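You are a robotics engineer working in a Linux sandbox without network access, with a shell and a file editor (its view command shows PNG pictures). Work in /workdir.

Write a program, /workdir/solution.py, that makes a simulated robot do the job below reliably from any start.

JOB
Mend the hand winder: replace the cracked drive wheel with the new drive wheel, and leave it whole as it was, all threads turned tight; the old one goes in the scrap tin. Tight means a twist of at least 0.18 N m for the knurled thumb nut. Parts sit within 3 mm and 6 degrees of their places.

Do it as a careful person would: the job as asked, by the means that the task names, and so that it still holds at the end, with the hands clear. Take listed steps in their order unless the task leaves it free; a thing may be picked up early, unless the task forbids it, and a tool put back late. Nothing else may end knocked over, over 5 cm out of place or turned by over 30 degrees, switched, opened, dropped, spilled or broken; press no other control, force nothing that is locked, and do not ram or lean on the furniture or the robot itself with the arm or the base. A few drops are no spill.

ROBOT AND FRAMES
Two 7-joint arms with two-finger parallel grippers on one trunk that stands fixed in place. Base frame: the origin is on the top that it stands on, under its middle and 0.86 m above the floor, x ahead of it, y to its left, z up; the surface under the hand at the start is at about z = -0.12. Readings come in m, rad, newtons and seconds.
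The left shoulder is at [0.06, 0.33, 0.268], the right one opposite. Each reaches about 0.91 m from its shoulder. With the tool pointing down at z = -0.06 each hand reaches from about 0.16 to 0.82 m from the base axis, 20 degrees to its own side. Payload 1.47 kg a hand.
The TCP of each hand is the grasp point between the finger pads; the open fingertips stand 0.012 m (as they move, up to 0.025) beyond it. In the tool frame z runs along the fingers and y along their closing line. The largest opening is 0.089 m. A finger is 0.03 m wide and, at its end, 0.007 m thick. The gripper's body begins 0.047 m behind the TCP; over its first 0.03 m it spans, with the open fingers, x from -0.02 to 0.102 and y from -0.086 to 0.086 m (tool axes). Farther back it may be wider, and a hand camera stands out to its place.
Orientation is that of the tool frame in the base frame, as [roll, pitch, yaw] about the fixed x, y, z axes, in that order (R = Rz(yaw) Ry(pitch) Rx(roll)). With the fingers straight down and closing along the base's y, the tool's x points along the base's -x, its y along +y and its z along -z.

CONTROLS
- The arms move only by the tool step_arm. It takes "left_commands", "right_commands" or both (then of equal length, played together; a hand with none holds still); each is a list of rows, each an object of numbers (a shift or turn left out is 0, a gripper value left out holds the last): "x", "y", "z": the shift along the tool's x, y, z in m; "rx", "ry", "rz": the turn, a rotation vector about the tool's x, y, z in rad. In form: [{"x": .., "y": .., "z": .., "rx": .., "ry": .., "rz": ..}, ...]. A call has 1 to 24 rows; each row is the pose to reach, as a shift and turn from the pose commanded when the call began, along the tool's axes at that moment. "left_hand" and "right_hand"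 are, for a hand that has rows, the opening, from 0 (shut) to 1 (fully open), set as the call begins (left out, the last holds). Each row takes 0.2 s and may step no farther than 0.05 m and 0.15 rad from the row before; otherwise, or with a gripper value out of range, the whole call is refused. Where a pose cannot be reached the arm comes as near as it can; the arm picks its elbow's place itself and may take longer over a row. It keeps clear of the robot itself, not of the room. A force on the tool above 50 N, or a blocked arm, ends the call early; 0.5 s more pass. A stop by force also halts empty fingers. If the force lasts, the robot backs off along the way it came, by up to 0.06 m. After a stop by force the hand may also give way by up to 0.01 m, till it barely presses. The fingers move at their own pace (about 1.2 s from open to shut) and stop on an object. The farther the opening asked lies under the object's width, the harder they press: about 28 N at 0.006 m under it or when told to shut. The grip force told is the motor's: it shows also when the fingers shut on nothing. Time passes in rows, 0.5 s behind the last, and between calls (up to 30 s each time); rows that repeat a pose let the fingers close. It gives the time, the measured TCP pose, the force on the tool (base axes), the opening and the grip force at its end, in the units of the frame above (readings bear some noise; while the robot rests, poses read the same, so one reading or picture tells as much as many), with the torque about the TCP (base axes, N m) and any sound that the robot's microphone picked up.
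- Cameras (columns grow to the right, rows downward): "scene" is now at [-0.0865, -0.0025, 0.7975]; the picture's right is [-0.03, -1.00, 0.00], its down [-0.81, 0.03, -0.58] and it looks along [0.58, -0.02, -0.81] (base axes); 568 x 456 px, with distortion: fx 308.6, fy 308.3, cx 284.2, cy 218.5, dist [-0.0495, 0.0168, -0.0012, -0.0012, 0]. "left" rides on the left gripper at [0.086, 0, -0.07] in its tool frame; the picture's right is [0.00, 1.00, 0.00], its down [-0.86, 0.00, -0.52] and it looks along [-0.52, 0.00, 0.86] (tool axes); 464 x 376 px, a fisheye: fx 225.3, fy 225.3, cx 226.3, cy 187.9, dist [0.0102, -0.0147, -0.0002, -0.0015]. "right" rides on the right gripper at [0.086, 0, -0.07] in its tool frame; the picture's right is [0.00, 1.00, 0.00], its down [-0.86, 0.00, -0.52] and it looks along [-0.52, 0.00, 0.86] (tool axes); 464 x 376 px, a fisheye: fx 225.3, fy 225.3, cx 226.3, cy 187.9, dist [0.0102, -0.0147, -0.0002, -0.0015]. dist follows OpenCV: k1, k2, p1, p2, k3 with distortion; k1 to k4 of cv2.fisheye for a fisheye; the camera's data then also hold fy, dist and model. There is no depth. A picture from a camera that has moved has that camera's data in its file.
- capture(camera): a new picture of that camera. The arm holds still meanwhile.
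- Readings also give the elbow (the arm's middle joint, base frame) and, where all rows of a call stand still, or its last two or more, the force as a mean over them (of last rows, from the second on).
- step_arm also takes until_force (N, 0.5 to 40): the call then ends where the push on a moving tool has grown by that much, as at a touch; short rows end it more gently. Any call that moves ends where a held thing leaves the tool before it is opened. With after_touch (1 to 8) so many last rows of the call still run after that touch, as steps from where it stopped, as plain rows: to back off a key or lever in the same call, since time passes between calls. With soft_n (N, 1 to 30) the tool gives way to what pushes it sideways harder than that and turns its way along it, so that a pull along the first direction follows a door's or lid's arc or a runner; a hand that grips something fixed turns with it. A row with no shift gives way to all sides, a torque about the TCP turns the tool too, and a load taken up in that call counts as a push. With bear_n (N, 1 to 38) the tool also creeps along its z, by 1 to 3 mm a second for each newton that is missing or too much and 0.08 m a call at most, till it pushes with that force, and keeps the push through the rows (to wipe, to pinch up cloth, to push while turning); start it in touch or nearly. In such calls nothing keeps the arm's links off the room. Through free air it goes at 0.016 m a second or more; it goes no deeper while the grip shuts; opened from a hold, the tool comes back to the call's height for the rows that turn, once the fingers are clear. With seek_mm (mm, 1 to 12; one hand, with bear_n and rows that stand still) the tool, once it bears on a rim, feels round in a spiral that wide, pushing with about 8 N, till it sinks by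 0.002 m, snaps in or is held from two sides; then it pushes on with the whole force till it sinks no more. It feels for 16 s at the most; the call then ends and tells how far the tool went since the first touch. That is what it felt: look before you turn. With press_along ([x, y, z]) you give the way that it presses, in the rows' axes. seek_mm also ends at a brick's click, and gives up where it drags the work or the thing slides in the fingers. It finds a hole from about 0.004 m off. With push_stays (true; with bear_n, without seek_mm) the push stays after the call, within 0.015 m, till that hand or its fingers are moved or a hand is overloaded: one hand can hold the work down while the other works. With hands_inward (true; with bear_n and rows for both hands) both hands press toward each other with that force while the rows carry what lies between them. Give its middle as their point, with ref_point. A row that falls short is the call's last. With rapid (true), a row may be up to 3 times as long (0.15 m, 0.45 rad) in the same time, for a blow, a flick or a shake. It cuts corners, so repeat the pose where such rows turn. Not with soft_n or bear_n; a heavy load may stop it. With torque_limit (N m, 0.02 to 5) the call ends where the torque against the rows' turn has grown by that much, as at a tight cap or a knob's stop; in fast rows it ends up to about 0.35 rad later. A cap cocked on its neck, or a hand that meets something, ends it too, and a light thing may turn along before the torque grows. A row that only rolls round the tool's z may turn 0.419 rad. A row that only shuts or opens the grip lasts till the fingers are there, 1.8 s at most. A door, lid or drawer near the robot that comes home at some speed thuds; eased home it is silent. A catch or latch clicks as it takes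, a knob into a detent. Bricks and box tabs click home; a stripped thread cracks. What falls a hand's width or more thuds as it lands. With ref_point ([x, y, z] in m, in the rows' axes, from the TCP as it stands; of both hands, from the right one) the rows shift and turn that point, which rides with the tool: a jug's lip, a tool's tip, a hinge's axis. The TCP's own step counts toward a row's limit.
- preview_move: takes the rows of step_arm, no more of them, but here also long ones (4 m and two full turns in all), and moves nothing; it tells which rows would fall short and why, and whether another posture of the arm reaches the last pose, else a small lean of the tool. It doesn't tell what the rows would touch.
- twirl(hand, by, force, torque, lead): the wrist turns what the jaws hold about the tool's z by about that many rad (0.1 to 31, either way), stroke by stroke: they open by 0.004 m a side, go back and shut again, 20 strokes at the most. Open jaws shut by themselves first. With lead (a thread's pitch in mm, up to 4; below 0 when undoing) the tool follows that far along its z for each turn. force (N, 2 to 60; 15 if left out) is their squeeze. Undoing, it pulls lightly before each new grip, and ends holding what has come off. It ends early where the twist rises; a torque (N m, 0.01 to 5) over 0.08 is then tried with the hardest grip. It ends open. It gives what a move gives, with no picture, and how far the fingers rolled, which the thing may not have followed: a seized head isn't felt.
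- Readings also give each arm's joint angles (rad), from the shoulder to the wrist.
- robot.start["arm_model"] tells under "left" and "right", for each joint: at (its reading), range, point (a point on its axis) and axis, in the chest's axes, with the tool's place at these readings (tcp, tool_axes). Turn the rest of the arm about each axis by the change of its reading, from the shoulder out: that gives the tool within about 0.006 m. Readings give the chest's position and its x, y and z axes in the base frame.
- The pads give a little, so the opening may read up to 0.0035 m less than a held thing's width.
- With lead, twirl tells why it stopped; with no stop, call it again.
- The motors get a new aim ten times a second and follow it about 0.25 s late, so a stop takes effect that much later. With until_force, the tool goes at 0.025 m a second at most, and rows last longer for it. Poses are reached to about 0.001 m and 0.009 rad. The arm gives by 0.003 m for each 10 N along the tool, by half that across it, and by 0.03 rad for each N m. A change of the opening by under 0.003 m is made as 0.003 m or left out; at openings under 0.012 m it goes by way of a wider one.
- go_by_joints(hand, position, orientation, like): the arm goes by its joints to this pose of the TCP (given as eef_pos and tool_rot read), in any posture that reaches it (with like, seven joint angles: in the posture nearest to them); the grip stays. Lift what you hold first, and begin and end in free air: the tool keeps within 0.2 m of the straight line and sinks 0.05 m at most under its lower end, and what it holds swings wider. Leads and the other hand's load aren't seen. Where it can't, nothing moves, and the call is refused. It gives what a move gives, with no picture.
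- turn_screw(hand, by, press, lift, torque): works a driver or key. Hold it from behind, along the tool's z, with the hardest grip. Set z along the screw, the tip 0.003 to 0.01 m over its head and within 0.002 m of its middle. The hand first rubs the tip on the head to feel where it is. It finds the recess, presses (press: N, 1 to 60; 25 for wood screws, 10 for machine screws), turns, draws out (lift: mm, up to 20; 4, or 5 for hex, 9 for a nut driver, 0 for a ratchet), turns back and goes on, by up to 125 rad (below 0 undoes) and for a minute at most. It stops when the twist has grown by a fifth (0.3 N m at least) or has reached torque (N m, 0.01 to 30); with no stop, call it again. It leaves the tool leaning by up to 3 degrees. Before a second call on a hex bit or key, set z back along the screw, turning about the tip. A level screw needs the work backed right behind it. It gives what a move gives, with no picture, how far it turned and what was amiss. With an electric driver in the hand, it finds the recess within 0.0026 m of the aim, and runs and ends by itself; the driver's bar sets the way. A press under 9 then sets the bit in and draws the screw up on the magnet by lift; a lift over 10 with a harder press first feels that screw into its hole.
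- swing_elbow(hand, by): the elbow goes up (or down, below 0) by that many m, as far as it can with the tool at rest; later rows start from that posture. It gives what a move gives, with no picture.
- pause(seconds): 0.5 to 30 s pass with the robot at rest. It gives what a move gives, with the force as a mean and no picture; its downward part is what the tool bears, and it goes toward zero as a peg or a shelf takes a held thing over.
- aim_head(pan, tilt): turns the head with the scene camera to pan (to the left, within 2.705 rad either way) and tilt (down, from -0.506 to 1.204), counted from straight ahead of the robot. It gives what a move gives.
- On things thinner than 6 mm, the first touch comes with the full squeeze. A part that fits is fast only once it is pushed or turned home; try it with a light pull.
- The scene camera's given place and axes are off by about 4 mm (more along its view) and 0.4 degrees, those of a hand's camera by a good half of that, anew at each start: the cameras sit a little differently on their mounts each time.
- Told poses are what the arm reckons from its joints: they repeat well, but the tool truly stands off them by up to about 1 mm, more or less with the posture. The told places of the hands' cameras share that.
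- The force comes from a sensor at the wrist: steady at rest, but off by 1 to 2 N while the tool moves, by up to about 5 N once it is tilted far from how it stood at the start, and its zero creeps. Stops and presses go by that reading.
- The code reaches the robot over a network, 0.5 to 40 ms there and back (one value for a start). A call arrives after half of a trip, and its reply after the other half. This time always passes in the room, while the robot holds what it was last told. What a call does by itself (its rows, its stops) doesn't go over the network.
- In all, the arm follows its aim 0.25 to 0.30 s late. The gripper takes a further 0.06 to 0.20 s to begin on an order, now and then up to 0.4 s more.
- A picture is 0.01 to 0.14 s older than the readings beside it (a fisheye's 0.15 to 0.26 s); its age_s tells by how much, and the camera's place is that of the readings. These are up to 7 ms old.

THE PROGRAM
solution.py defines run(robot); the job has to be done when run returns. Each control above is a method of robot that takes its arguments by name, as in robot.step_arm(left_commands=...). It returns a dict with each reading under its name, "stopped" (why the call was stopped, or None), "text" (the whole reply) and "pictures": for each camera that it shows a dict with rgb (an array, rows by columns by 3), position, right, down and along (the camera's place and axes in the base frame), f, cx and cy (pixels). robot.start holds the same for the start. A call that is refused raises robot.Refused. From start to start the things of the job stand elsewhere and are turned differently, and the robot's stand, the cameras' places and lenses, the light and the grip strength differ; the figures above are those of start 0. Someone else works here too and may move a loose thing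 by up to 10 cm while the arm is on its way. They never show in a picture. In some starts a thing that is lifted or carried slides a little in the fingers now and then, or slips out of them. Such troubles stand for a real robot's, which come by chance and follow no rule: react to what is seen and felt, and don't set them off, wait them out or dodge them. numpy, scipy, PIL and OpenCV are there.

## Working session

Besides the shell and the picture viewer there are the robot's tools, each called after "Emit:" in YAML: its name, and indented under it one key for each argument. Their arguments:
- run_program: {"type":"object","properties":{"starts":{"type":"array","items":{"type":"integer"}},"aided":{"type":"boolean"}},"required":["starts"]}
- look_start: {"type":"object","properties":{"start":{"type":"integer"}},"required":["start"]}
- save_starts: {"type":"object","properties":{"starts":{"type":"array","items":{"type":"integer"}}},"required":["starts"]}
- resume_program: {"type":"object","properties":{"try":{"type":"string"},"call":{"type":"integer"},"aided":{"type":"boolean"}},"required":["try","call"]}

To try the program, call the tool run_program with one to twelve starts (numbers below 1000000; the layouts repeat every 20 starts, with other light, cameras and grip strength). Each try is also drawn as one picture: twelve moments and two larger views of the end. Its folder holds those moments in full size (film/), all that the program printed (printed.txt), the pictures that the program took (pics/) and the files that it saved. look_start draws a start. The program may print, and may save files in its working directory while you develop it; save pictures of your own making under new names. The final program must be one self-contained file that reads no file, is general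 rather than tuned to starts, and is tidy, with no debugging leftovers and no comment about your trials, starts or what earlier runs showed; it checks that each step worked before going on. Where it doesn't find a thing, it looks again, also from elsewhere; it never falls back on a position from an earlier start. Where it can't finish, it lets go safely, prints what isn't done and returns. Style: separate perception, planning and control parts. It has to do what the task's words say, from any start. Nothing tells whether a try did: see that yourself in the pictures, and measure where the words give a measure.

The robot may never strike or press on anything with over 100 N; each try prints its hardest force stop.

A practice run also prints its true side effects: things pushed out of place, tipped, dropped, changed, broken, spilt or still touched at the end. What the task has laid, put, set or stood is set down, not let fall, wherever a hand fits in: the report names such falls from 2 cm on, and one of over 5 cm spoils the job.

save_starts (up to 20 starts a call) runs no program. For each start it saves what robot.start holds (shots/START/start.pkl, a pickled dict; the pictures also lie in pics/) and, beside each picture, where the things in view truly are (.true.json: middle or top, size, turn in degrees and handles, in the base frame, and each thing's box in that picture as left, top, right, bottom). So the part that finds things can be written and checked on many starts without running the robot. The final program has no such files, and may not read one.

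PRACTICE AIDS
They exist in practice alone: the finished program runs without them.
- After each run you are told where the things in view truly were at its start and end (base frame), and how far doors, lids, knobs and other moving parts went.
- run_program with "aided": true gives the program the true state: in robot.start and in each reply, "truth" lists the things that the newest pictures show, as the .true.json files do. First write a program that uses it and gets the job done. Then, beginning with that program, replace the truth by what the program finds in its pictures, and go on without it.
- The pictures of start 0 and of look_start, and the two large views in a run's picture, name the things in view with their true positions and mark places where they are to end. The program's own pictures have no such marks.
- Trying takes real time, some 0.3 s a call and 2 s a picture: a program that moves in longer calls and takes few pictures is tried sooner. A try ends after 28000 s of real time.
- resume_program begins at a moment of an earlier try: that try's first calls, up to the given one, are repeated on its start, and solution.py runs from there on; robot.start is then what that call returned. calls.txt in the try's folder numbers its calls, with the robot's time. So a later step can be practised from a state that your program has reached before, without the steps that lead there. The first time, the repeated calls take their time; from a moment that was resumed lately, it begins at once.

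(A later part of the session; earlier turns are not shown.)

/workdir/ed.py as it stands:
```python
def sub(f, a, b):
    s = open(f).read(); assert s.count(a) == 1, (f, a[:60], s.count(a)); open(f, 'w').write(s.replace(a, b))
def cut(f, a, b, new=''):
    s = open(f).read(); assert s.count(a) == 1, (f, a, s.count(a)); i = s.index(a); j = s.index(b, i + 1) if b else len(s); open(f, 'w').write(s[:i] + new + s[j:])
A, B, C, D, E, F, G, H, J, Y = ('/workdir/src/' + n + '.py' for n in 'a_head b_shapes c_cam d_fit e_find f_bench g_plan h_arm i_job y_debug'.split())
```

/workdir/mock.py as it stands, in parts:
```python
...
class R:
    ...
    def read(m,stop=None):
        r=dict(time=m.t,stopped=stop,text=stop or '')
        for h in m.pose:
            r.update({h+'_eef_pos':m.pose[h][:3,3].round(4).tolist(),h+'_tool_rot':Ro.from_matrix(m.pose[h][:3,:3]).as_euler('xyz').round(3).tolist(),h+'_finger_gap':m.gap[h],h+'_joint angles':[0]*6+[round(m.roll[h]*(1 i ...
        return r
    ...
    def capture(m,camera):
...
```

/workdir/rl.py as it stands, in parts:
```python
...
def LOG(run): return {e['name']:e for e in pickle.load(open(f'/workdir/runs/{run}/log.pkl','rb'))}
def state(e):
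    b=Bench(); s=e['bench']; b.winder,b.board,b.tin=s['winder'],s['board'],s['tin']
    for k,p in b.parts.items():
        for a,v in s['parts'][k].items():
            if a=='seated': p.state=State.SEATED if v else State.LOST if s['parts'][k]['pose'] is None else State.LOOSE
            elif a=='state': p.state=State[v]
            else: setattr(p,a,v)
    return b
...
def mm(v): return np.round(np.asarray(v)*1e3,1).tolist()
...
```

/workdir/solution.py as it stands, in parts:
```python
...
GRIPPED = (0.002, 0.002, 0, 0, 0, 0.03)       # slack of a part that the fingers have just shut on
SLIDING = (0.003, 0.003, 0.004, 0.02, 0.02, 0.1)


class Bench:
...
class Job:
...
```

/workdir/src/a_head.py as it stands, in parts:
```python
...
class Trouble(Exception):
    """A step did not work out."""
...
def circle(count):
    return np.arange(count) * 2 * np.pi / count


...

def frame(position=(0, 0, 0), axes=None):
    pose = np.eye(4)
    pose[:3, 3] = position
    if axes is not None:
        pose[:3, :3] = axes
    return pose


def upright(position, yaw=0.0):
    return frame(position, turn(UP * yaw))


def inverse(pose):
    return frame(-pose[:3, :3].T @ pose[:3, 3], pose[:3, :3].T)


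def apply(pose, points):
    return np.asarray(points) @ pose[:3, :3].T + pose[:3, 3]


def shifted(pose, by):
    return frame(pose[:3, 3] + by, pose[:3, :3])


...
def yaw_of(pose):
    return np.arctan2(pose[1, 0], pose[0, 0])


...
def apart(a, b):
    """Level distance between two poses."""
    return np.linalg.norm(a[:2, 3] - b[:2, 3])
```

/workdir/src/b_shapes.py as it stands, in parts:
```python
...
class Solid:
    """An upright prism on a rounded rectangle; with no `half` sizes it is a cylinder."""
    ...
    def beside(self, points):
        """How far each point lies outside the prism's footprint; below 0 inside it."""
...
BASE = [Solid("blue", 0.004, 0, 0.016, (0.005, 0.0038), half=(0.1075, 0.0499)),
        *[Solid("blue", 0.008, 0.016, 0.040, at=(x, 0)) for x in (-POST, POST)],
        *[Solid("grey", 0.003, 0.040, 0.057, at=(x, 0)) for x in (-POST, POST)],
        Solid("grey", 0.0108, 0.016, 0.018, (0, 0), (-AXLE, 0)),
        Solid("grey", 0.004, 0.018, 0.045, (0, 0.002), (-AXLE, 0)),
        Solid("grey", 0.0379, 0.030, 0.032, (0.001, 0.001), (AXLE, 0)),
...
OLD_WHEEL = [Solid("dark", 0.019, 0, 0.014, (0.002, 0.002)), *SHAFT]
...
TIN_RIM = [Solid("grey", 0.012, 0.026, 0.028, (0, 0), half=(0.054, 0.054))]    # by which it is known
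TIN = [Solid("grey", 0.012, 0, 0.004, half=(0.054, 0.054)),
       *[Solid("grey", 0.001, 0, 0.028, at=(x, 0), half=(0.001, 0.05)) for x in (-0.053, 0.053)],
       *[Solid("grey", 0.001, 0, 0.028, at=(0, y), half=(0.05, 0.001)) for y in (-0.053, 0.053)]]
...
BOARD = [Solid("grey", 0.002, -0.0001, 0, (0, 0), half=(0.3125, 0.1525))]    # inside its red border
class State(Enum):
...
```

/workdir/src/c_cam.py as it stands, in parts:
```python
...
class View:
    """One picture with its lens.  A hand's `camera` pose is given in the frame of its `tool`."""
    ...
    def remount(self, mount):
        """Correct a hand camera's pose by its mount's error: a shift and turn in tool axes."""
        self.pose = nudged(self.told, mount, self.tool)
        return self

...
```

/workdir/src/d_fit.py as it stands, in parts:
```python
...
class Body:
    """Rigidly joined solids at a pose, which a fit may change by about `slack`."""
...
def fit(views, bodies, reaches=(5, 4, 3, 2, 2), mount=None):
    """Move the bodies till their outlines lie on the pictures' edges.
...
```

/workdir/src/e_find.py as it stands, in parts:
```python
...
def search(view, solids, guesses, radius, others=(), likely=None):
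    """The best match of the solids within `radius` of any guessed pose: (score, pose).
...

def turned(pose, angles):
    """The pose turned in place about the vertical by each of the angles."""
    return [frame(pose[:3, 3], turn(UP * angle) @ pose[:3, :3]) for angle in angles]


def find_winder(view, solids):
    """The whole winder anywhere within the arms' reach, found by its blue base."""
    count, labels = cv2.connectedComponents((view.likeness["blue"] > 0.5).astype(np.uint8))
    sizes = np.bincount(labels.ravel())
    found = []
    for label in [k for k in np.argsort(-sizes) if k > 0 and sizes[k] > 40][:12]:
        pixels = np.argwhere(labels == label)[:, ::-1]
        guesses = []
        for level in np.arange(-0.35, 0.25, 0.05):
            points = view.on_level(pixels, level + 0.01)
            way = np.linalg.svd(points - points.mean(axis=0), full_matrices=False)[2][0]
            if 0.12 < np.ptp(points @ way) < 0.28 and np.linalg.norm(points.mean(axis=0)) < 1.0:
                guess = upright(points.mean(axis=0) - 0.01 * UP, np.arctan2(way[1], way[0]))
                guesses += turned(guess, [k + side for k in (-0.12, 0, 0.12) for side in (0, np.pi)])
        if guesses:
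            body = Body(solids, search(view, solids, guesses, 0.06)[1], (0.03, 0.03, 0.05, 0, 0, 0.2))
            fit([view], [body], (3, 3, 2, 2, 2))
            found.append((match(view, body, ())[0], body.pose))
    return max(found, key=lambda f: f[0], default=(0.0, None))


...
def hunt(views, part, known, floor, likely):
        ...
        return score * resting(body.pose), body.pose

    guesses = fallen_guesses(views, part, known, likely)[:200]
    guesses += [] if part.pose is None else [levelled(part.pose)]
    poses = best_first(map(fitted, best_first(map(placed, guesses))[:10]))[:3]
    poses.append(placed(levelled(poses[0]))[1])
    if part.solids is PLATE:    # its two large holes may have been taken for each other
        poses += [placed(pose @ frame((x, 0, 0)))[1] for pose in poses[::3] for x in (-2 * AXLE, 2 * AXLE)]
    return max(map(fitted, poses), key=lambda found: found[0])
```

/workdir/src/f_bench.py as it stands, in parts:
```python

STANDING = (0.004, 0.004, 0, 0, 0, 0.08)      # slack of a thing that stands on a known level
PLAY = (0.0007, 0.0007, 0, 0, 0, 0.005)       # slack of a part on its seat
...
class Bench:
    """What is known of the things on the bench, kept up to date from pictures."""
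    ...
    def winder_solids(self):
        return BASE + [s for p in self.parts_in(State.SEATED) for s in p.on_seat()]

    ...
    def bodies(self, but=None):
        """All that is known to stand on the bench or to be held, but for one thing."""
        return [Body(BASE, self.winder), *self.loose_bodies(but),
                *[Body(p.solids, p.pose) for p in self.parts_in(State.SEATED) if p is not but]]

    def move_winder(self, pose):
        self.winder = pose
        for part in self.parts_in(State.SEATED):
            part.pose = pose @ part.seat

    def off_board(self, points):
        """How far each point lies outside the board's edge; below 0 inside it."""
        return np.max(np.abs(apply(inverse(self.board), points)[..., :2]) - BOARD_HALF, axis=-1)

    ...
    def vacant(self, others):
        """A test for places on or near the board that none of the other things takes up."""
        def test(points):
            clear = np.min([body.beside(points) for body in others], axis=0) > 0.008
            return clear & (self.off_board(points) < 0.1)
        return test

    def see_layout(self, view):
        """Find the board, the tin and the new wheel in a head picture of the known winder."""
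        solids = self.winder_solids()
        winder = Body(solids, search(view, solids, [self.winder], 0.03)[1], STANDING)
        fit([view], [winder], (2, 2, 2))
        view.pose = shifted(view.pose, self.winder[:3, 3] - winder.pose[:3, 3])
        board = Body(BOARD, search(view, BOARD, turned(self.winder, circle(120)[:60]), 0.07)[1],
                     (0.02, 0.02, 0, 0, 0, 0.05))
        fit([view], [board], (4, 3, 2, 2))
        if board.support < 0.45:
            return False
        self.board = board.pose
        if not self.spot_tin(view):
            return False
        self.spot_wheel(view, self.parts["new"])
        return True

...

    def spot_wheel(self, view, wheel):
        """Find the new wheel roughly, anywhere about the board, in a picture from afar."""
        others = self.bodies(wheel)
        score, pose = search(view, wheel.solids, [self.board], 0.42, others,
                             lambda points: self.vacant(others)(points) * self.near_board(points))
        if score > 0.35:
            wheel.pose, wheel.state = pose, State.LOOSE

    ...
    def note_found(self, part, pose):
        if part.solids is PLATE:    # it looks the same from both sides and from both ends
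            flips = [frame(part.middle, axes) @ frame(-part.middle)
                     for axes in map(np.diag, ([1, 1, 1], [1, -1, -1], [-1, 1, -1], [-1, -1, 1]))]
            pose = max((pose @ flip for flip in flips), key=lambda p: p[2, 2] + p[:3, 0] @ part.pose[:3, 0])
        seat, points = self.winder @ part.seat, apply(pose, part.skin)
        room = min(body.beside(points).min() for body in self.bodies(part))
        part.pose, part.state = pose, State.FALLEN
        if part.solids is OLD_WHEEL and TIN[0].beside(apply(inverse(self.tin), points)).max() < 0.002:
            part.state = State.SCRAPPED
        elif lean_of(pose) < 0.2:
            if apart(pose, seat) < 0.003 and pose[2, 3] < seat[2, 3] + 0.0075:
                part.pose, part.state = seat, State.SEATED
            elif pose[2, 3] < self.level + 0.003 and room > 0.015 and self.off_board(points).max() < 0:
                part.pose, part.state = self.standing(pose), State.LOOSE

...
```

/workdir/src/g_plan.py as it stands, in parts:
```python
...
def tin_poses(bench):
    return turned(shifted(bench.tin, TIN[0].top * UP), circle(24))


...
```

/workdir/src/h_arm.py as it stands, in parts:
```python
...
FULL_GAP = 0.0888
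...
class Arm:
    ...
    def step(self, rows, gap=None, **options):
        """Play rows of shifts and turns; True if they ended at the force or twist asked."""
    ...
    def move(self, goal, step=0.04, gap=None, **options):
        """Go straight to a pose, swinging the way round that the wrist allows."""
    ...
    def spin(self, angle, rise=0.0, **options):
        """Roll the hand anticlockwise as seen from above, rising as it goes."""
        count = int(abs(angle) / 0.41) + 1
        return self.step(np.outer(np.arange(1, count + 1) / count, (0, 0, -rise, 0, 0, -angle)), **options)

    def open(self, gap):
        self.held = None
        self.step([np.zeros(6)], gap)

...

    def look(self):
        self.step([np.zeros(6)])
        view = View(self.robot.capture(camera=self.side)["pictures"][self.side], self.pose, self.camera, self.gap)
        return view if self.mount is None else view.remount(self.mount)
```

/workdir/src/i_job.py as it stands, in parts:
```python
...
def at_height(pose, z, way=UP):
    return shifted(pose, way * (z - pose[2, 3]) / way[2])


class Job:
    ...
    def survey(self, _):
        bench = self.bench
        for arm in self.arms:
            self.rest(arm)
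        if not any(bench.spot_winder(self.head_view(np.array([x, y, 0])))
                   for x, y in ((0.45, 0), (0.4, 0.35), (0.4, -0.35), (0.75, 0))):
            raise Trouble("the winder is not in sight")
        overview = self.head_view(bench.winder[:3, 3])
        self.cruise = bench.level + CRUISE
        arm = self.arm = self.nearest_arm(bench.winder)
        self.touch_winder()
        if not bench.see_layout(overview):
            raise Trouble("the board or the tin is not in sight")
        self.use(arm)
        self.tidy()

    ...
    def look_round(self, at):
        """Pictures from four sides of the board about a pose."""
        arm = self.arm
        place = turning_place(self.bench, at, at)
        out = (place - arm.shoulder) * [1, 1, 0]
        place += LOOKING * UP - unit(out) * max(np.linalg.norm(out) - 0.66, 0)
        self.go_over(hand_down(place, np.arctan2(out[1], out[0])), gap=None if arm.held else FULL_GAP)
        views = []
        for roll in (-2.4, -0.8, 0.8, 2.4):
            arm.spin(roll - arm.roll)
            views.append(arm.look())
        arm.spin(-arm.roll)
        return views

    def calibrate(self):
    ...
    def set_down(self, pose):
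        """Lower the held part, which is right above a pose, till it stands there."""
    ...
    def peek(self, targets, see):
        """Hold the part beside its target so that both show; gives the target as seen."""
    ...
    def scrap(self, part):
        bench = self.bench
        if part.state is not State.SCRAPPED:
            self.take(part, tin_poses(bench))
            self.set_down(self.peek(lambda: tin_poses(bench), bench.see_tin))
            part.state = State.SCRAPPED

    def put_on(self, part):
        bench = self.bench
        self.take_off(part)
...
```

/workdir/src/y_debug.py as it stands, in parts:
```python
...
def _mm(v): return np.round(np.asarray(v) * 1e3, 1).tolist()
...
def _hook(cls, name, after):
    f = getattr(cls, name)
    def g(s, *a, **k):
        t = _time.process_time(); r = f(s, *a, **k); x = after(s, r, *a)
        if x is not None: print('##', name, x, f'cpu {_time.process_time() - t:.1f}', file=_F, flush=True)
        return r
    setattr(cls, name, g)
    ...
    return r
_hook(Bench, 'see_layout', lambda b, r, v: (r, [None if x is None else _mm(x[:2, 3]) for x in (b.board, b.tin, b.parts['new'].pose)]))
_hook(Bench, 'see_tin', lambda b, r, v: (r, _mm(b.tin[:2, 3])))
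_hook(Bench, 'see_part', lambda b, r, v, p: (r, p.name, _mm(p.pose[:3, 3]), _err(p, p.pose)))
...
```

View /workdir/v/a.png

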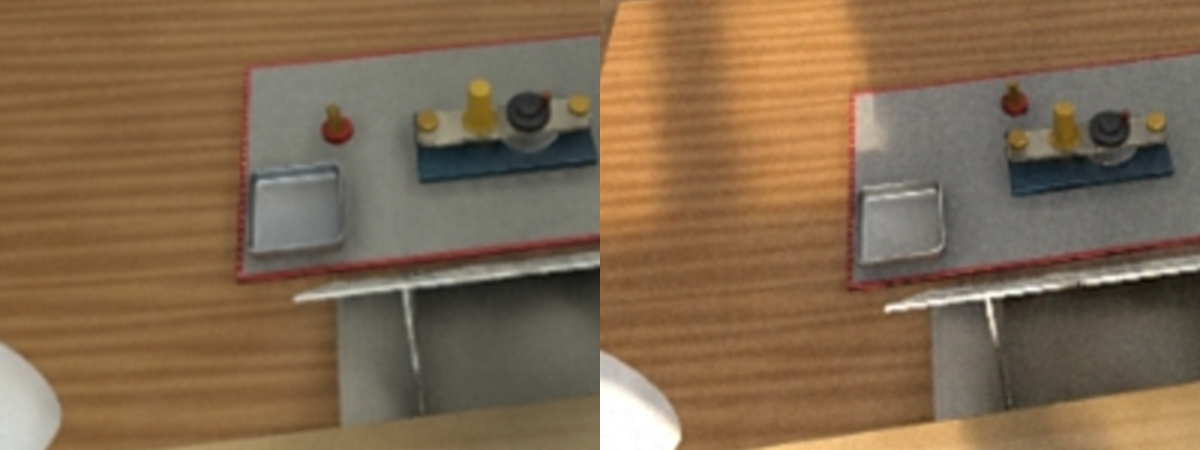

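```bash
cd /workdir && rm -rf src_bak5 && cp -r src src_bak5 && cat > e1.py <<'EOF'
from ed import *
sub(E, '''def turned(pose, angles):''', '''def spot(views, solids, guesses, radius, slack, others=(), likely=None):
    """The best match in any of the views, fitted to all of them: (merit from 0 to 2, pose)."""
    found = []
    for view in views:
        score, pose = search(view, solids, guesses, radius, others, likely)
        body = Body(solids, pose, slack)
        fit(views, [body, *others])
        found.append((score + body.support, body.pose))
    return best_of(found)


def turned(pose, angles):''')
sub(E, "    return max(found, key=lambda f: f[0], default=(0.0, None))", "    return best_of(found)")
sub(E, "    return max(map(fitted, poses), key=lambda found: found[0])", "    return best_of(map(fitted, poses))")
sub(A, '''def frame(position''', '''def best_of(scored):
    """The (score, thing) pair with the highest score."""
    return max(scored, key=lambda pair: pair[0], default=(0.0, None))


def frame(position''')
cut(F, "    def see_layout(self, view):", "    def spot_wheel(", '''    def align(self, view):
        """Correct a camera's place so that its picture shows the winder where that is known to be."""
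        solids = self.winder_solids()
        winder = Body(solids, search(view, solids, [self.winder], 0.03)[1], STANDING)
        fit([view], [winder], (2, 2, 2))
        view.pose = shifted(view.pose, self.winder[:3, 3] - winder.pose[:3, 3])

    def spot_board(self, views):
        """Find the board on which the winder stands."""
        merit, pose = spot(views, BOARD, turned(self.winder, circle(120)[:60]), 0.07, ROUGH)
        if merit > 0.9:
            self.board = pose
        return merit > 0.9

    def spot_tin(self, views):
        """Find the tin roughly, anywhere on the board."""
        others = self.bodies(TIN)
        merit, pose = spot(views, TIN_RIM, turned(self.board, circle(36)[:9]), 0.4, STANDING, others,
                           lambda points: self.vacant(others)(points) & (self.off_board(points) < 0))
        if merit > 1.25:
            self.tin = pose
        return merit > 1.25

    def see_tin(self, view):
        """Update the tin's pose; False if the picture doesn't show it."""
        for angles, radius in (((-0.1, 0, 0.1), 0.015), (circle(48)[:12], 0.13)):
            merit, pose = spot([view], TIN_RIM, turned(self.tin, angles), radius, STANDING,
                               self.bodies(TIN), self.vacant([Body(BASE, self.winder)]))
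            if merit > 1.25:
                self.tin = pose
                return True
        return False

    def in_tin(self, part, pose):
        return TIN[0].beside(apply(inverse(self.tin) @ pose, part.skin)).max() < 0.002

    def see_in_tin(self, view, part):
        """True if the picture shows a part standing in the tin."""
        merit, pose = spot([view], part.solids, [part.pose], 0.015, STANDING, self.bodies(part))
        return merit > 0.8 and self.in_tin(part, pose)

''')
sub(F, "if part.solids is OLD_WHEEL and TIN[0].beside(apply(inverse(self.tin), points)).max() < 0.002:", "if part.solids is OLD_WHEEL and self.in_tin(part, pose):")
sub(F, "STANDING = (0.004", "ROUGH = (0.02, 0.02, 0, 0, 0, 0.05)           # slack of a large thing that is seen from afar\nSTANDING = (0.004")
sub(J, '''        if not bench.see_layout(overview):
            raise Trouble("the board or the tin is not in sight")
''', '''        bench.align(overview)
        for name, found_in in (("board", bench.spot_board), ("tin", bench.spot_tin)):
            if not (found_in([overview]) or found_in(self.look_from_above())):
                raise Trouble(f"the {name} is not in sight")
        bench.spot_wheel(overview, bench.parts["new"])
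''')
sub(J, '''        views = []
        for roll in (-2.4, -0.8, 0.8, 2.4):
            arm.spin(roll - arm.roll)
            views.append(arm.look())
        arm.spin(-arm.roll)
        return views
''', '''        return arm.look_all_ways()

    def look_from_above(self):
        """Pictures from four sides of the whole board, from high over the winder."""
        self.arm.move(at_height(self.arm.pose, self.cruise), gap=FULL_GAP)
        return self.arm.look_all_ways()
''')
sub(J, '''            self.set_down(self.peek(lambda: tin_poses(bench), bench.see_tin))
''', '''            self.set_down(self.peek(lambda: tin_poses(bench), bench.see_tin))
            if not bench.see_in_tin(self.arm.look(), part):
                part.state = State.LOST
                raise Trouble(f"the {part.name} is not seen in the tin")
''')
cut(H, "    def look(self):", None, '''    def look(self):
        self.step([np.zeros(6)])
        picture = self.robot.capture(camera=self.side)["pictures"][self.side]
        view = View(picture, self.pose, self.camera, self.gap)
        return view if self.mount is None else view.remount(self.mount)

    def look_all_ways(self):
        """Four pictures, with the wrist rolled on by about a quarter turn each time."""
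        views = []
        for roll in (-2.4, -0.8, 0.8, 2.4):
            self.spin(roll - self.roll)
            views.append(self.look())
        self.spin(-self.roll)
        return views
''')
cut(Y, "_hook(Bench, 'see_layout'", "_hook(Bench, 'see_tin'", '''_spot = spot
def spot(views, solids, *a):
    r = _spot(views, solids, *a)
    print('## spot', 'board' if solids is BOARD else 'tin' if solids is TIN_RIM else 'wheel', len(views), round(float(r[0]), 2), _mm(r[1][:3, 3]), file=_F, flush=True)
    return r
''')
EOF
PYTHONPATH=. python e1.py && cat > t31.py <<'EOF'
import sys
exec(open('rl.py').read())
np.set_printoptions(suppress=True,precision=2,linewidth=200)
_spot=spot; M=[]
def spot(*a):
    r=_spot(*a); M.append(round(float(r[0]),2)); return r
for run in sorted(glob.glob('runs/'+sys.argv[1])):
    L=list(LOG(run[5:]).values()); M.clear()
    ref=state([e for e in L if 'take' in e['where']][0]); tin=ref.tin
    e=[e for e in L if e['cam']=='scene' and 'survey' in e['where']][-1]
    b=Bench(); b.move_winder(ref.winder); v=view(e); t=time.time()
    b.align(v); ok=b.spot_board([v]) and b.spot_tin([v]); b.spot_wheel(v,b.parts['new'])
    d=lambda a,c: None if a is None or c is None else mm((a-c)[:2,3])
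    print(run,ok,M,d(b.board,ref.board),d(b.tin,ref.tin),d(b.parts['new'].pose,ref.parts['new'].pose),round(time.time()-t),flush=True)
EOF
OMP_NUM_THREADS=1 python t31.py '030*' > o1 & OMP_NUM_THREADS=1 python t31.py '03[23]*' > o2; wait; cat o1 o2
```

```text
runs/030_start40 True [1.88, 1.66] [-0.9, 0.4] [-1.1, 1.7] [-0.9, 0.4] 4
runs/030_start41 True [1.94, 1.71] [1.0, 1.5] [-0.2, 3.8] [1.0, 1.5] 4
runs/030_start42 True [1.76, 1.87] [-0.6, 3.0] [-1.9, 2.7] [-0.6, 3.0] 5
runs/030_start43 True [1.9, 1.61] [1.4, -1.0] [-0.0, 0.7] [1.4, -1.0] 3
runs/030_start44 True [1.92, 1.39] [1.0, 3.8] [0.9, -2.0] [1.0, 3.8] 4
runs/030_start45 True [1.71, 1.86] [-3.8, 0.8] [-4.1, -1.7] [-3.8, 0.8] 4
runs/030_start46 True [1.7, 1.81] [-2.1, -1.5] [-0.7, -1.0] [-2.1, -1.5] 6
runs/030_start47 True [1.68, 1.84] [-1.5, 2.7] [-0.8, 0.1] [-1.5, 2.7] 5
runs/030_start48 True [1.92, 1.58] [3.3, -2.7] [2.3, -1.2] [2.2, 0.5] 4
runs/030_start49 True [1.74, 1.82] [0.8, -0.7] [-0.7, -1.3] [0.8, -0.7] 5
runs/032_start70 True [1.66, 1.89] [-1.9, -2.1] [0.1, -2.7] [-1.9, -2.1] 5
runs/033_start71 True [1.89, 1.72] [-0.1, -1.2] [0.1, -2.1] [-0.1, -1.2] 3
runs/033_start72 True [1.89, 1.75] [-2.5, -2.9] [-0.4, -2.4] [-2.5, -2.9] 4
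runs/033_start73 True [1.7, 1.75] [-1.3, -5.3] [0.4, -5.5] [-1.3, -5.3] 5
runs/033_start74 True [1.77, 1.78] [2.1, 1.5] [3.1, 0.5] [2.1, 1.5] 4
runs/033_start75 True [1.88, 1.7] [-3.8, -3.1] [-2.5, -0.3] [-3.8, -3.1] 4
runs/033_start76 True [1.91, 1.76] [0.4, 1.8] [3.2, 2.2] [0.4, 1.8] 5
runs/033_start77 True [1.69, 1.85] [2.0, -0.2] [1.5, -4.0] [2.0, -0.2] 4
runs/033_start78 True [1.67, 1.88] [0.2, 1.8] [1.1, -0.3] [0.2, 1.8] 6
runs/033_start79 True [1.89, 1.59] [1.5, -2.2] [3.3, -8.3] [1.5, -2.2] 4
```

```bash
cd /workdir && cat > e2.py <<'EOF'
from ed import *
s=open(F).read()
s=s.replace("merit > 0.9","merit > SURE").replace("merit > 1.25","merit > SURE")
s=s.replace("SLIDING = (0.003, 0.003, 0.004, 0.02, 0.02, 0.1)\n","SLIDING = (0.003, 0.003, 0.004, 0.02, 0.02, 0.1)\nSURE = 1.25    # the merit from which a match of the board or the tin is believed\n")
open(F,'w').write(s)
EOF
PYTHONPATH=. python e2.py && cat > exp15.py <<'EOF'

for _n in ('spot_board', 'spot_tin'):
    def _w(f):
        return lambda s, views: f(s, views) if len(views) > 1 else (f(s, views) and False)
    setattr(Bench, _n, _w(getattr(Bench, _n)))
_steps = Job.steps
Job.steps = lambda s: _steps(s)[:2]
EOF
cat src/[a-y]_*.py exp15.py > solution.py; cat src/[a-x]_*.py | awk 'length>105 {print NR": "$0}'
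```

```text
214:         side, end = self.beside(points), np.maximum(points[..., 2] - self.top, self.bottom - points[..., 2])
384:                          y * scale + 2 * p2 * x * y + p1 * (r2 + 2 * y * y)], -1) * self.focal + self.middle
420:         return np.stack([ndimage.map_coordinates(p, places, order=1, mode="nearest") for p in planes], -1)
748:         poses += [placed(pose @ frame((x, 0, 0)))[1] for pose in poses[::3] for x in (-2 * AXLE, 2 * AXLE)]
781:         bodies = [Body(p.solids, p.pose) for p in self.parts_in(State.LOOSE, State.FALLEN, State.SCRAPPED)
955:                 if np.mean([match(view, body, others, lattice(0.002, 0.001)) for view in views], 0).max() < 0.5:
967:             pose = max((pose @ flip for flip in flips), key=lambda p: p[2, 2] + p[:3, 0] @ part.pose[:3, 0])
1001:             now, before = (view.project(apply(view.tool @ pose, part.corners)) for pose in (looks, part.looks))
1002:             if np.linalg.norm(now - before, axis=1).max() > 2:    # pixels; less comes from the background
1059:     boxes = [(s.at, s.half, s.bottom, s.top, 0.006 if s.half[1] < 0.01 else 0.012) for s in finger_solids(gap)]
1060:     boxes += [((0.041, 0), (0.061, 0.086), -0.1, -0.047, 0.014), ((0, 0), (0.05, 0.05), -0.29, -0.1, 0.025)]
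1172: LEAN_COSTS = np.array([4.5 * max(pitch - 0.6, 0) ** 2 + 0.1 * abs(pitch) + 2 * abs(tilt) for pitch, tilt in LEANS])
1178:     return LEAN_COSTS + 6 * askew ** 2 + 4 * ramp(askew, 0.4, 0.56)    # beyond this a tall part falls over
1226:                         + righting_costs(grip).min() + 4 * sum(alike(tool, pose) for pose in part.missed))
1233:     return ramp(np.linalg.norm(a[:3, 3] - b[:3, 3]) + 0.02 * np.linalg.norm(a[:3, :3] - b[:3, :3]), 0.02, 0.005)
1271:             tool, shift = hand_down([*behind[:2], height], angle + side * np.pi / 2), (lead - 0.008 + length) * way
1273:                 effort = max(hand_cost(bench, shoulder, obstacles, shifted(tool, t * shift), 0) for t in (0, 0.5, 1))
1281:     shifts = [(0, 0), (-1.3, 0), (1.3, 0), (0, -1.3), (0, 1.3), (-1.5, -1.5), (1.5, 1.5), (-1.5, 1.5), (1.5, -1.5)]
1350:         return frame(self.reading("eef_pos"), Rotation.from_euler("xyz", self.reading("tool_rot")).as_matrix())
1402:         return self.step(np.outer(np.arange(1, count + 1) / count, (0, 0, -rise, 0, 0, -angle)), **options)
1470:                 *[(f"take off the {p.name}", self.take_off, p) for p in (core, crank, nut_a, nut_b, plate)],
1472:                 *[(f"put on the {p.name}", self.put_on, p) for p in (new, plate, nut_a, nut_b, crank, core)]]
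1523:         (_, grip), arm = min(options, key=lambda option: option[0][0] + 0.6 * (option[1] is not self.arm))
```

Emit:
run_program:
  starts: [44,75]

```text
start 44: the program ran to its end; ended at 192 s after 93 calls; force stops 0; side effects: none; picture: runs/034_start44/film.png
truly, at the start (base frame, m): large flywheel middle [0.568, -0.129, -0.07], turned 90.0 degrees; drive wheel middle [0.609, 0.101, -0.086], turned -12.0 degrees; bridge plate middle [0.568, -0.1, -0.068], turned 90.0 degrees; winding core middle [0.568, -0.072, -0.031], turned 90.0 degrees; knurled thumb nut middle [0.568, -0.19, -0.056], turned 90.0 degrees; knurled thumb nut middle [0.568, -0.01, -0.056], turned 90.0 degrees; hand crank middle [0.568, -0.129, -0.043], turned 90.0 degrees; scrap tin top [0.493, 0.15, -0.108], turned 90.0 degrees; scrap tin middle [0.493, 0.15, -0.098], turned 90.0 degrees; hand winder leaflet middle [0.308, -0.1, 0.013], turned 90.0 degrees; winder base middle [0.568, -0.1, -0.083], turned 90.0 degrees; mending board middle [0.578, -0.1, -0.116], turned 90.0 degrees; blue napkin middle [0.486, -0.525, -0.1], its own corners [[0.562, -0.591, -0.116], [0.571, -0.444, -0.114], [0.407, -0.441, -0.116], [0.404, -0.609, -0.098]], 41% lying open; napkin tray middle [0.573, -0.525, -0.1], turned 90.0 degrees; red napkin middle [0.663, -0.522, -0.098], its own corners [[0.742, -0.609, -0.116], [0.723, -0.441, -0.099], [0.577, -0.445, -0.114], [0.582, -0.602, -0.116]], 40% lying open
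truly, at the end (base frame, m): large flywheel middle [0.568, -0.129, -0.07], turned 90.0 degrees; drive wheel middle [0.609, 0.101, -0.086], turned -12.0 degrees; bridge plate middle [0.568, -0.1, -0.068], turned 90.0 degrees; winding core middle [0.678, -0.182, -0.081], turned 90.0 degrees; knurled thumb nut middle [0.568, -0.19, -0.056], turned 90.0 degrees; knurled thumb nut middle [0.568, -0.01, -0.056], turned 90.0 degrees; hand crank middle [0.568, -0.129, -0.043], turned 90.0 degrees; cracked drive wheel middle [0.568, -0.072, -0.068], turned 90.0 degrees; scrap tin top [0.493, 0.15, -0.108], turned 90.0 degrees; blue napkin middle [0.486, -0.525, -0.1], its own corners [[0.562, -0.591, -0.116], [0.571, -0.444, -0.114], [0.407, -0.441, -0.116], [0.404, -0.609, -0.098]], 41% lying open; napkin tray middle [0.573, -0.525, -0.1], turned 90.0 degrees
The winder is mended.
[93] end

start 75: the program ran to its end; ended at 194 s after 93 calls; force stops 0; side effects: none; picture: runs/034_start75/film.png
truly, at the start (base frame, m): large flywheel middle [0.568, -0.129, -0.07], turned 90.0 degrees; drive wheel middle [0.672, -0.012, -0.086], turned -108.0 degrees; bridge plate middle [0.568, -0.1, -0.068], turned 90.0 degrees; winding core middle [0.568, -0.072, -0.031], turned 90.0 degrees; knurled thumb nut middle [0.568, -0.19, -0.056], turned 90.0 degrees; knurled thumb nut middle [0.568, -0.01, -0.056], turned 90.0 degrees; hand crank middle [0.568, -0.129, -0.043], turned 90.0 degrees; cracked drive wheel middle [0.568, -0.072, -0.068], turned 90.0 degrees; scrap tin top [0.493, 0.15, -0.108], turned 90.0 degrees; hand winder leaflet middle [0.305, -0.09, 0.013], turned 90.0 degrees; scrap tin middle [0.493, 0.15, -0.098], turned 90.0 degrees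; winder base middle [0.568, -0.1, -0.083], turned 90.0 degrees; mending board middle [0.578, -0.1, -0.116], turned 90.0 degrees; blue napkin middle [0.486, -0.525, -0.1], its own corners [[0.562, -0.591, -0.116], [0.571, -0.444, -0.114], [0.407, -0.441, -0.116], [0.404, -0.609, -0.098]], 41% lying open
truly, at the end (base frame, m): large flywheel middle [0.568, -0.129, -0.07], turned 90.0 degrees; drive wheel middle [0.672, -0.012, -0.086], turned -108.0 degrees; bridge plate middle [0.568, -0.1, -0.068], turned 90.0 degrees; winding core middle [0.456, 0.023, -0.081], turned 0.0 degrees; knurled thumb nut middle [0.568, -0.19, -0.056], turned 90.0 degrees; knurled thumb nut middle [0.568, -0.01, -0.056], turned 90.0 degrees; hand crank middle [0.568, -0.129, -0.043], turned 90.0 degrees; cracked drive wheel middle [0.568, -0.072, -0.068], turned 90.0 degrees; scrap tin top [0.493, 0.15, -0.108], turned 90.0 degrees; blue napkin middle [0.486, -0.525, -0.1], its own corners [[0.562, -0.591, -0.116], [0.571, -0.444, -0.114], [0.407, -0.441, -0.116], [0.404, -0.609, -0.098]], 41% lying open; napkin tray middle [0.573, -0.525, -0.1], turned 90.0 degrees
The winder is mended.
[93] end
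```

```bash
cd /workdir && grep -h "## spot" runs/034_*/steps.txt
```

```text
## spot board 1 1.91 [577.2, -105.0, -111.6]
## spot board 4 1.6 [577.6, -102.4, -111.6]
## spot tin 1 1.66 [491.1, 145.4, -111.6]
## spot tin 4 1.54 [489.2, 147.4, -111.6]
## spot board 1 1.89 [581.8, -99.1, -111.8]
## spot board 4 1.67 [574.5, -97.9, -111.8]
## spot tin 1 1.65 [469.5, 151.2, -111.8]
## spot tin 4 1.4 [493.9, 144.9, -111.8]
```

```bash
cd /workdir && cat > t33.py <<'EOF'
import sys
exec(open('rl.py').read())
np.set_printoptions(suppress=True,precision=2,linewidth=200)
rng=np.random.default_rng(0)
BOTH=[TIN_RIM[0],Solid("grey",0.012,0,0.002,(0,0),half=(0.054,0.054))]
BOTH2=[TIN_RIM[0],Solid("grey",0.012,0,0.002,(0,0),half=(0.052,0.052))]
for run in sorted(glob.glob('runs/'+sys.argv[1])):
    L=list(LOG(run[5:]).values())
    ref=state([e for e in L if 'take' in e['where']][0]); tin=state(L[-1]).tin
    e=[e for e in L if e['cam']=='scene' and 'survey' in e['where']][-1]
    b=Bench(); b.move_winder(ref.winder); v=view(e); b.align(v); b.board=ref.board; others=b.bodies(TIN); out=[]
    for shape in (TIN_RIM,BOTH,BOTH2):
        rng=np.random.default_rng(0); r=[]
        for k in range(8):
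            g=turned(shifted(tin,np.r_[rng.uniform(-.01,.01,2),0]),[rng.uniform(-.03,.03)])[0]
            g=upright(g[:3,3],yaw_of(g)-yaw_of(tin)+yaw_of(ref.board))
            m,p=spot([v],shape,[g],0.05,STANDING,others); r.append((m,apart(p,tin)*1e3))
        r=np.array(r); out.append(f"m {r[:,0].min():.2f} d {np.median(r[:,1]):.0f}/{r[:,1].max():.0f}")
    print(run,' | '.join(out),flush=True)
EOF
OMP_NUM_THREADS=1 python t33.py '030*' > o1 & OMP_NUM_THREADS=1 python t33.py '03[234]*' > o2; wait; cat o1 o2
```

```text
runs/030_start40 m 1.47 d 3/17 | m 1.55 d 1/1 | m 1.53 d 1/13
runs/030_start41 m 1.51 d 2/12 | m 1.60 d 1/1 | m 1.60 d 1/1
runs/030_start42 m 1.86 d 3/3 | m 1.69 d 3/3 | m 1.69 d 3/3
runs/030_start43 m 1.48 d 9/10 | m 1.50 d 9/9 | m 1.50 d 9/9
runs/030_start44 m 1.38 d 11/16 | m 1.47 d 1/2 | m 1.30 d 13/15
runs/030_start45 m 1.77 d 2/2 | m 1.58 d 2/2 | m 1.65 d 2/2
runs/030_start46 m 1.80 d 1/1 | m 1.68 d 4/4 | m 1.70 d 4/4
runs/030_start47 m 1.82 d 2/3 | m 1.66 d 3/3 | m 1.66 d 3/3
runs/030_start48 m 1.53 d 9/16 | m 1.48 d 12/15 | m 1.48 d 16/16
runs/030_start49 m 1.82 d 2/3 | m 1.69 d 3/3 | m 1.68 d 2/2
runs/032_start70 m 1.84 d 4/4 | m 1.64 d 5/5 | m 1.70 d 5/5
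runs/033_start71 m 1.58 d 4/10 | m 1.61 d 3/15 | m 1.64 d 3/3
runs/033_start72 m 1.74 d 4/5 | m 1.59 d 3/3 | m 1.61 d 2/3
runs/033_start73 m 1.71 d 4/5 | m 1.57 d 1/1 | m 1.64 d 2/2
runs/033_start74 m 1.06 d 15/29 | m 1.06 d 12/13 | m 1.06 d 13/15
runs/033_start75 m 1.60 d 29/29 | m 1.55 d 16/17 | m 1.61 d 18/18
runs/033_start76 m 1.74 d 2/3 | m 1.69 d 3/3 | m 1.63 d 2/13
runs/033_start77 m 1.84 d 3/4 | m 1.65 d 3/3 | m 1.57 d 4/21
runs/033_start78 m 1.85 d 2/2 | m 1.61 d 1/1 | m 1.67 d 2/2
runs/033_start79 m 1.56 d 10/18 | m 1.45 d 2/17 | m 1.54 d 2/18
runs/034_start44 m 1.36 d 7/7 | m 1.52 d 4/5 | m 1.52 d 4/4
runs/034_start75 m 1.63 d 28/28 | m 1.56 d 16/16 | m 1.59 d 17/17
```

```bash
cd /workdir && grep -n "see_tin\|see_layout\|TROUBLE\|recover" runs/033_start74/steps.txt runs/033_start75/steps.txt runs/033_start76/steps.txt | cut -c1-200; ls runs/033_start74; grep -o "scrap tin[^;]*;" runs/033_start74/*.txt | head
```

```text
runs/033_start74/steps.txt:22:## see_layout (True, [[575.4, -104.9], [546.4, 121.9], [720.9, 58.0]]) cpu 4.6
runs/033_start74/steps.txt:159:## @132 TROUBLE the thumb nut by the crank slipped out of the fingers
runs/033_start74/steps.txt:162:## @134 recover 
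runs/033_start74/steps.txt:169:141 capture right ['recover', 'check_round', 'look_round', 'look']
runs/033_start74/steps.txt:172:144 capture right ['recover', 'check_round', 'look_round', 'look']
runs/033_start74/steps.txt:175:147 capture right ['recover', 'check_round', 'look_round', 'look']
runs/033_start74/steps.txt:178:150 capture right ['recover', 'check_round', 'look_round', 'look']
runs/033_start74/steps.txt:181:## see_tin (True, [551.2, 122.7]) cpu 0.2
runs/033_start74/steps.txt:399:## see_tin (True, [553.9, 127.1]) cpu 0.2
runs/033_start74/steps.txt:644:## @529 TROUBLE the fingers did not close on the hand crank
runs/033_start74/steps.txt:647:## @531 recover 
runs/033_start74/steps.txt:656:540 capture right ['recover', 'check_round', 'look_round', 'look']
runs/033_start74/steps.txt:659:543 capture right ['recover', 'check_round', 'look_round', 'look']
runs/033_start74/steps.txt:662:546 capture right ['recover', 'check_round', 'look_round', 'look']
runs/033_start74/steps.txt:665:549 capture right ['recover', 'check_round', 'look_round', 'look']
runs/033_start75/steps.txt:22:## see_layout (True, [[581.6, -99.6], [492.5, 147.9], [670.7, -10.5]]) cpu 3.6
runs/033_start75/steps.txt:278:## see_tin (True, [491.3, 150.6]) cpu 0.3
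runs/033_start75/steps.txt:439:## @350 TROUBLE the fingers did not close on the thumb nut by the core
runs/033_start75/steps.txt:442:## @352 recover 
runs/033_start75/steps.txt:449:359 capture right ['recover', 'check_round', 'look_round', 'look']
runs/033_start75/steps.txt:452:362 capture right ['recover', 'check_round', 'look_round', 'look']
runs/033_start75/steps.txt:455:365 capture right ['recover', 'check_round', 'look_round', 'look']
runs/033_start75/steps.txt:458:368 capture right ['recover', 'check_round', 'look_round', 'look']
runs/033_start75/steps.txt:461:## see_tin (True, [494.8, 149.2]) cpu 0.2
runs/033_start76/steps.txt:23:## see_layout (True, [[577.1, -100.1], [489.5, 146.7], [604.4, 130.3]]) cpu 4.4
runs/033_start76/steps.txt:288:## @237 TROUBLE the cracked drive wheel slipped out of the fingers
runs/033_start76/steps.txt:291:## @239 recover 
runs/033_start76/steps.txt:301:249 capture right ['recover', 'check_round', 'look_round', 'look']
runs/033_start76/steps.txt:304:252 capture right ['recover', 'check_round', 'look_round', 'look']
runs/033_start76/steps.txt:307:255 capture right ['recover', 'check_round', 'look_round', 'look']
runs/033_start76/steps.txt:310:258 capture right ['recover', 'check_round', 'look_round', 'look']
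runs/033_start76/steps.txt:313:## see_tin (True, [491.2, 150.2]) cpu 0.2
runs/033_start76/steps.txt:342:## see_tin (True, [491.5, 150.4]) cpu 0.3
calls.txt
film
film.png
log.pkl
pics
printed.txt
solution.py
steps.txt
```

```bash
cd /workdir && cat > t34.py <<'EOF'
import sys
exec(open('rl.py').read())
np.set_printoptions(suppress=True,precision=2,linewidth=200)
BOTH=[TIN_RIM[0],Solid("grey",0.012,0,0.002,(0,0),half=(0.054,0.054))]
for run in sorted(glob.glob('runs/'+sys.argv[1])):
    L=list(LOG(run[5:]).values())
    k=[k for k,e in enumerate(L) if 'scrap' in e['where'] and 'peek' in e['where']][-1]; e=L[k]; tin=state(L[k+1]).tin
    b=state(e); v=view(e); others=b.bodies(TIN); out=[]
    for shape in (TIN_RIM,BOTH):
        r=[]
        for off in (0,0.01,0.02,0.03):
          for a in circle(4):
            g=shifted(tin,off*np.array([np.cos(a),np.sin(a),0]))
            m,p=spot([v],shape,turned(g,(-.1,0,.1)),0.015,STANDING,others); r.append((m,apart(p,tin)*1e3))
        r=np.array(r); good=r[:,1]<4
        out.append(f"good {good.sum()} m>{r[good,0].min():.2f} d {r[0,1]:.1f} bad m<{r[~good,0].max(initial=0):.2f} worst accepted {r[r[:,0]>SURE,1].max():.0f}")
    print(run,' | '.join(out),flush=True)
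EOF
OMP_NUM_THREADS=1 python t34.py '030*' > o1 & OMP_NUM_THREADS=1 python t34.py '03[23]*' > o2; wait; cat o1 o2
```

```text
runs/030_start40 good 10 m>1.29 d 2.4 bad m<1.36 worst accepted 17 | good 9 m>1.55 d 2.4 bad m<1.47 worst accepted 17
runs/030_start41 good 9 m>1.59 d 1.2 bad m<1.44 worst accepted 16 | good 9 m>1.59 d 1.2 bad m<1.47 worst accepted 16
runs/030_start42 good 9 m>1.38 d 0.3 bad m<1.24 worst accepted 3 | good 8 m>1.45 d 0.3 bad m<1.24 worst accepted 3
runs/030_start43 good 8 m>1.51 d 0.5 bad m<1.27 worst accepted 6 | good 8 m>1.54 d 0.5 bad m<1.36 worst accepted 13
runs/030_start44 good 10 m>1.47 d 1.5 bad m<1.38 worst accepted 17 | good 10 m>1.47 d 1.5 bad m<1.56 worst accepted 17
runs/030_start45 good 9 m>1.36 d 0.6 bad m<1.26 worst accepted 8 | good 9 m>1.36 d 0.6 bad m<1.36 worst accepted 8
runs/030_start46 good 8 m>1.57 d 0.7 bad m<1.36 worst accepted 12 | good 8 m>1.57 d 0.7 bad m<1.36 worst accepted 12
runs/030_start47 good 9 m>1.45 d 1.8 bad m<1.30 worst accepted 17 | good 9 m>1.45 d 1.8 bad m<1.41 worst accepted 17
runs/030_start48 good 9 m>1.36 d 1.0 bad m<1.43 worst accepted 7 | good 9 m>1.36 d 1.0 bad m<1.43 worst accepted 7
runs/030_start49 good 10 m>1.21 d 0.4 bad m<1.39 worst accepted 16 | good 10 m>1.21 d 0.4 bad m<1.39 worst accepted 16
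runs/032_start70 good 9 m>1.40 d 0.0 bad m<1.31 worst accepted 6 | good 9 m>1.40 d 0.0 bad m<1.50 worst accepted 6
runs/033_start71 good 9 m>1.58 d 1.5 bad m<1.46 worst accepted 14 | good 9 m>1.58 d 1.5 bad m<1.46 worst accepted 14
runs/033_start72 good 10 m>1.45 d 0.0 bad m<1.34 worst accepted 15 | good 10 m>1.42 d 0.0 bad m<1.37 worst accepted 15
runs/033_start73 good 10 m>1.56 d 0.0 bad m<1.42 worst accepted 9 | good 10 m>1.57 d 0.0 bad m<1.42 worst accepted 9
runs/033_start74 good 10 m>1.31 d 0.0 bad m<1.38 worst accepted 6 | good 10 m>1.31 d 0.0 bad m<1.46 worst accepted 5
runs/033_start75 good 9 m>1.50 d 0.0 bad m<1.31 worst accepted 7 | good 10 m>1.46 d 0.0 bad m<1.31 worst accepted 7
runs/033_start76 good 9 m>1.53 d 0.0 bad m<1.48 worst accepted 15 | good 9 m>1.53 d 0.0 bad m<1.54 worst accepted 15
runs/033_start77 good 10 m>1.38 d 0.4 bad m<1.33 worst accepted 15 | good 9 m>1.47 d 0.4 bad m<1.33 worst accepted 15
runs/033_start78 good 9 m>1.47 d 0.0 bad m<1.52 worst accepted 15 | good 8 m>1.66 d 0.0 bad m<1.52 worst accepted 15
runs/033_start79 good 9 m>1.41 d 0.0 bad m<1.53 worst accepted 15 | good 9 m>1.41 d 0.0 bad m<1.53 worst accepted 15
```

```bash
cd /workdir && sed -i 's/turned(g,(-.1,0,.1)),0.015/turned(g,(-.1,0,.1)),0.035/' t34.py && (OMP_NUM_THREADS=1 python t34.py '030*' > o1 & OMP_NUM_THREADS=1 python t34.py '03[23]*' > o2; wait; cat o1 o2 | sed 's/worst accepted/w/g; s/runs.//')
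```

```text
030_start40 good 16 m>1.55 d 2.4 bad m<0.00 w 3 | good 16 m>1.55 d 2.4 bad m<0.00 w 3
030_start41 good 16 m>1.56 d 1.2 bad m<0.00 w 2 | good 16 m>1.56 d 1.2 bad m<0.00 w 2
030_start42 good 16 m>1.45 d 0.3 bad m<0.00 w 3 | good 16 m>1.45 d 0.3 bad m<0.00 w 3
030_start43 good 16 m>1.51 d 0.5 bad m<0.00 w 2 | good 16 m>1.52 d 0.5 bad m<0.00 w 2
030_start44 good 16 m>1.56 d 1.5 bad m<0.00 w 3 | good 16 m>1.56 d 1.5 bad m<0.00 w 3
030_start45 good 16 m>1.58 d 0.6 bad m<0.00 w 1 | good 16 m>1.58 d 0.6 bad m<0.00 w 3
030_start46 good 16 m>1.56 d 0.7 bad m<0.00 w 1 | good 16 m>1.47 d 0.7 bad m<0.00 w 1
030_start47 good 16 m>1.72 d 1.8 bad m<0.00 w 2 | good 16 m>1.72 d 1.8 bad m<0.00 w 2
030_start48 good 16 m>1.53 d 1.0 bad m<0.00 w 1 | good 16 m>1.53 d 1.0 bad m<0.00 w 1
030_start49 good 16 m>1.45 d 0.4 bad m<0.00 w 3 | good 16 m>1.47 d 0.4 bad m<0.00 w 3
032_start70 good 16 m>1.53 d 0.0 bad m<0.00 w 0 | good 16 m>1.51 d 0.0 bad m<0.00 w 2
033_start71 good 16 m>1.65 d 1.5 bad m<0.00 w 2 | good 16 m>1.65 d 1.5 bad m<0.00 w 2
033_start72 good 16 m>1.82 d 0.0 bad m<0.00 w 0 | good 16 m>1.82 d 0.0 bad m<0.00 w 0
033_start73 good 16 m>1.59 d 0.0 bad m<0.00 w 1 | good 16 m>1.59 d 0.0 bad m<0.00 w 1
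033_start74 good 16 m>1.45 d 0.0 bad m<0.00 w 3 | good 16 m>1.45 d 0.0 bad m<0.00 w 3
033_start75 good 16 m>1.66 d 0.0 bad m<0.00 w 3 | good 16 m>1.66 d 0.0 bad m<0.00 w 3
033_start76 good 16 m>1.82 d 0.0 bad m<0.00 w 2 | good 16 m>1.82 d 0.0 bad m<0.00 w 2
033_start77 good 16 m>1.69 d 0.4 bad m<0.00 w 0 | good 16 m>1.69 d 0.4 bad m<0.00 w 0
033_start78 good 16 m>1.66 d 0.0 bad m<0.00 w 2 | good 16 m>1.66 d 0.0 bad m<0.00 w 2
033_start79 good 16 m>1.82 d 0.0 bad m<0.00 w 0 | good 16 m>1.82 d 0.0 bad m<0.00 w 0
```

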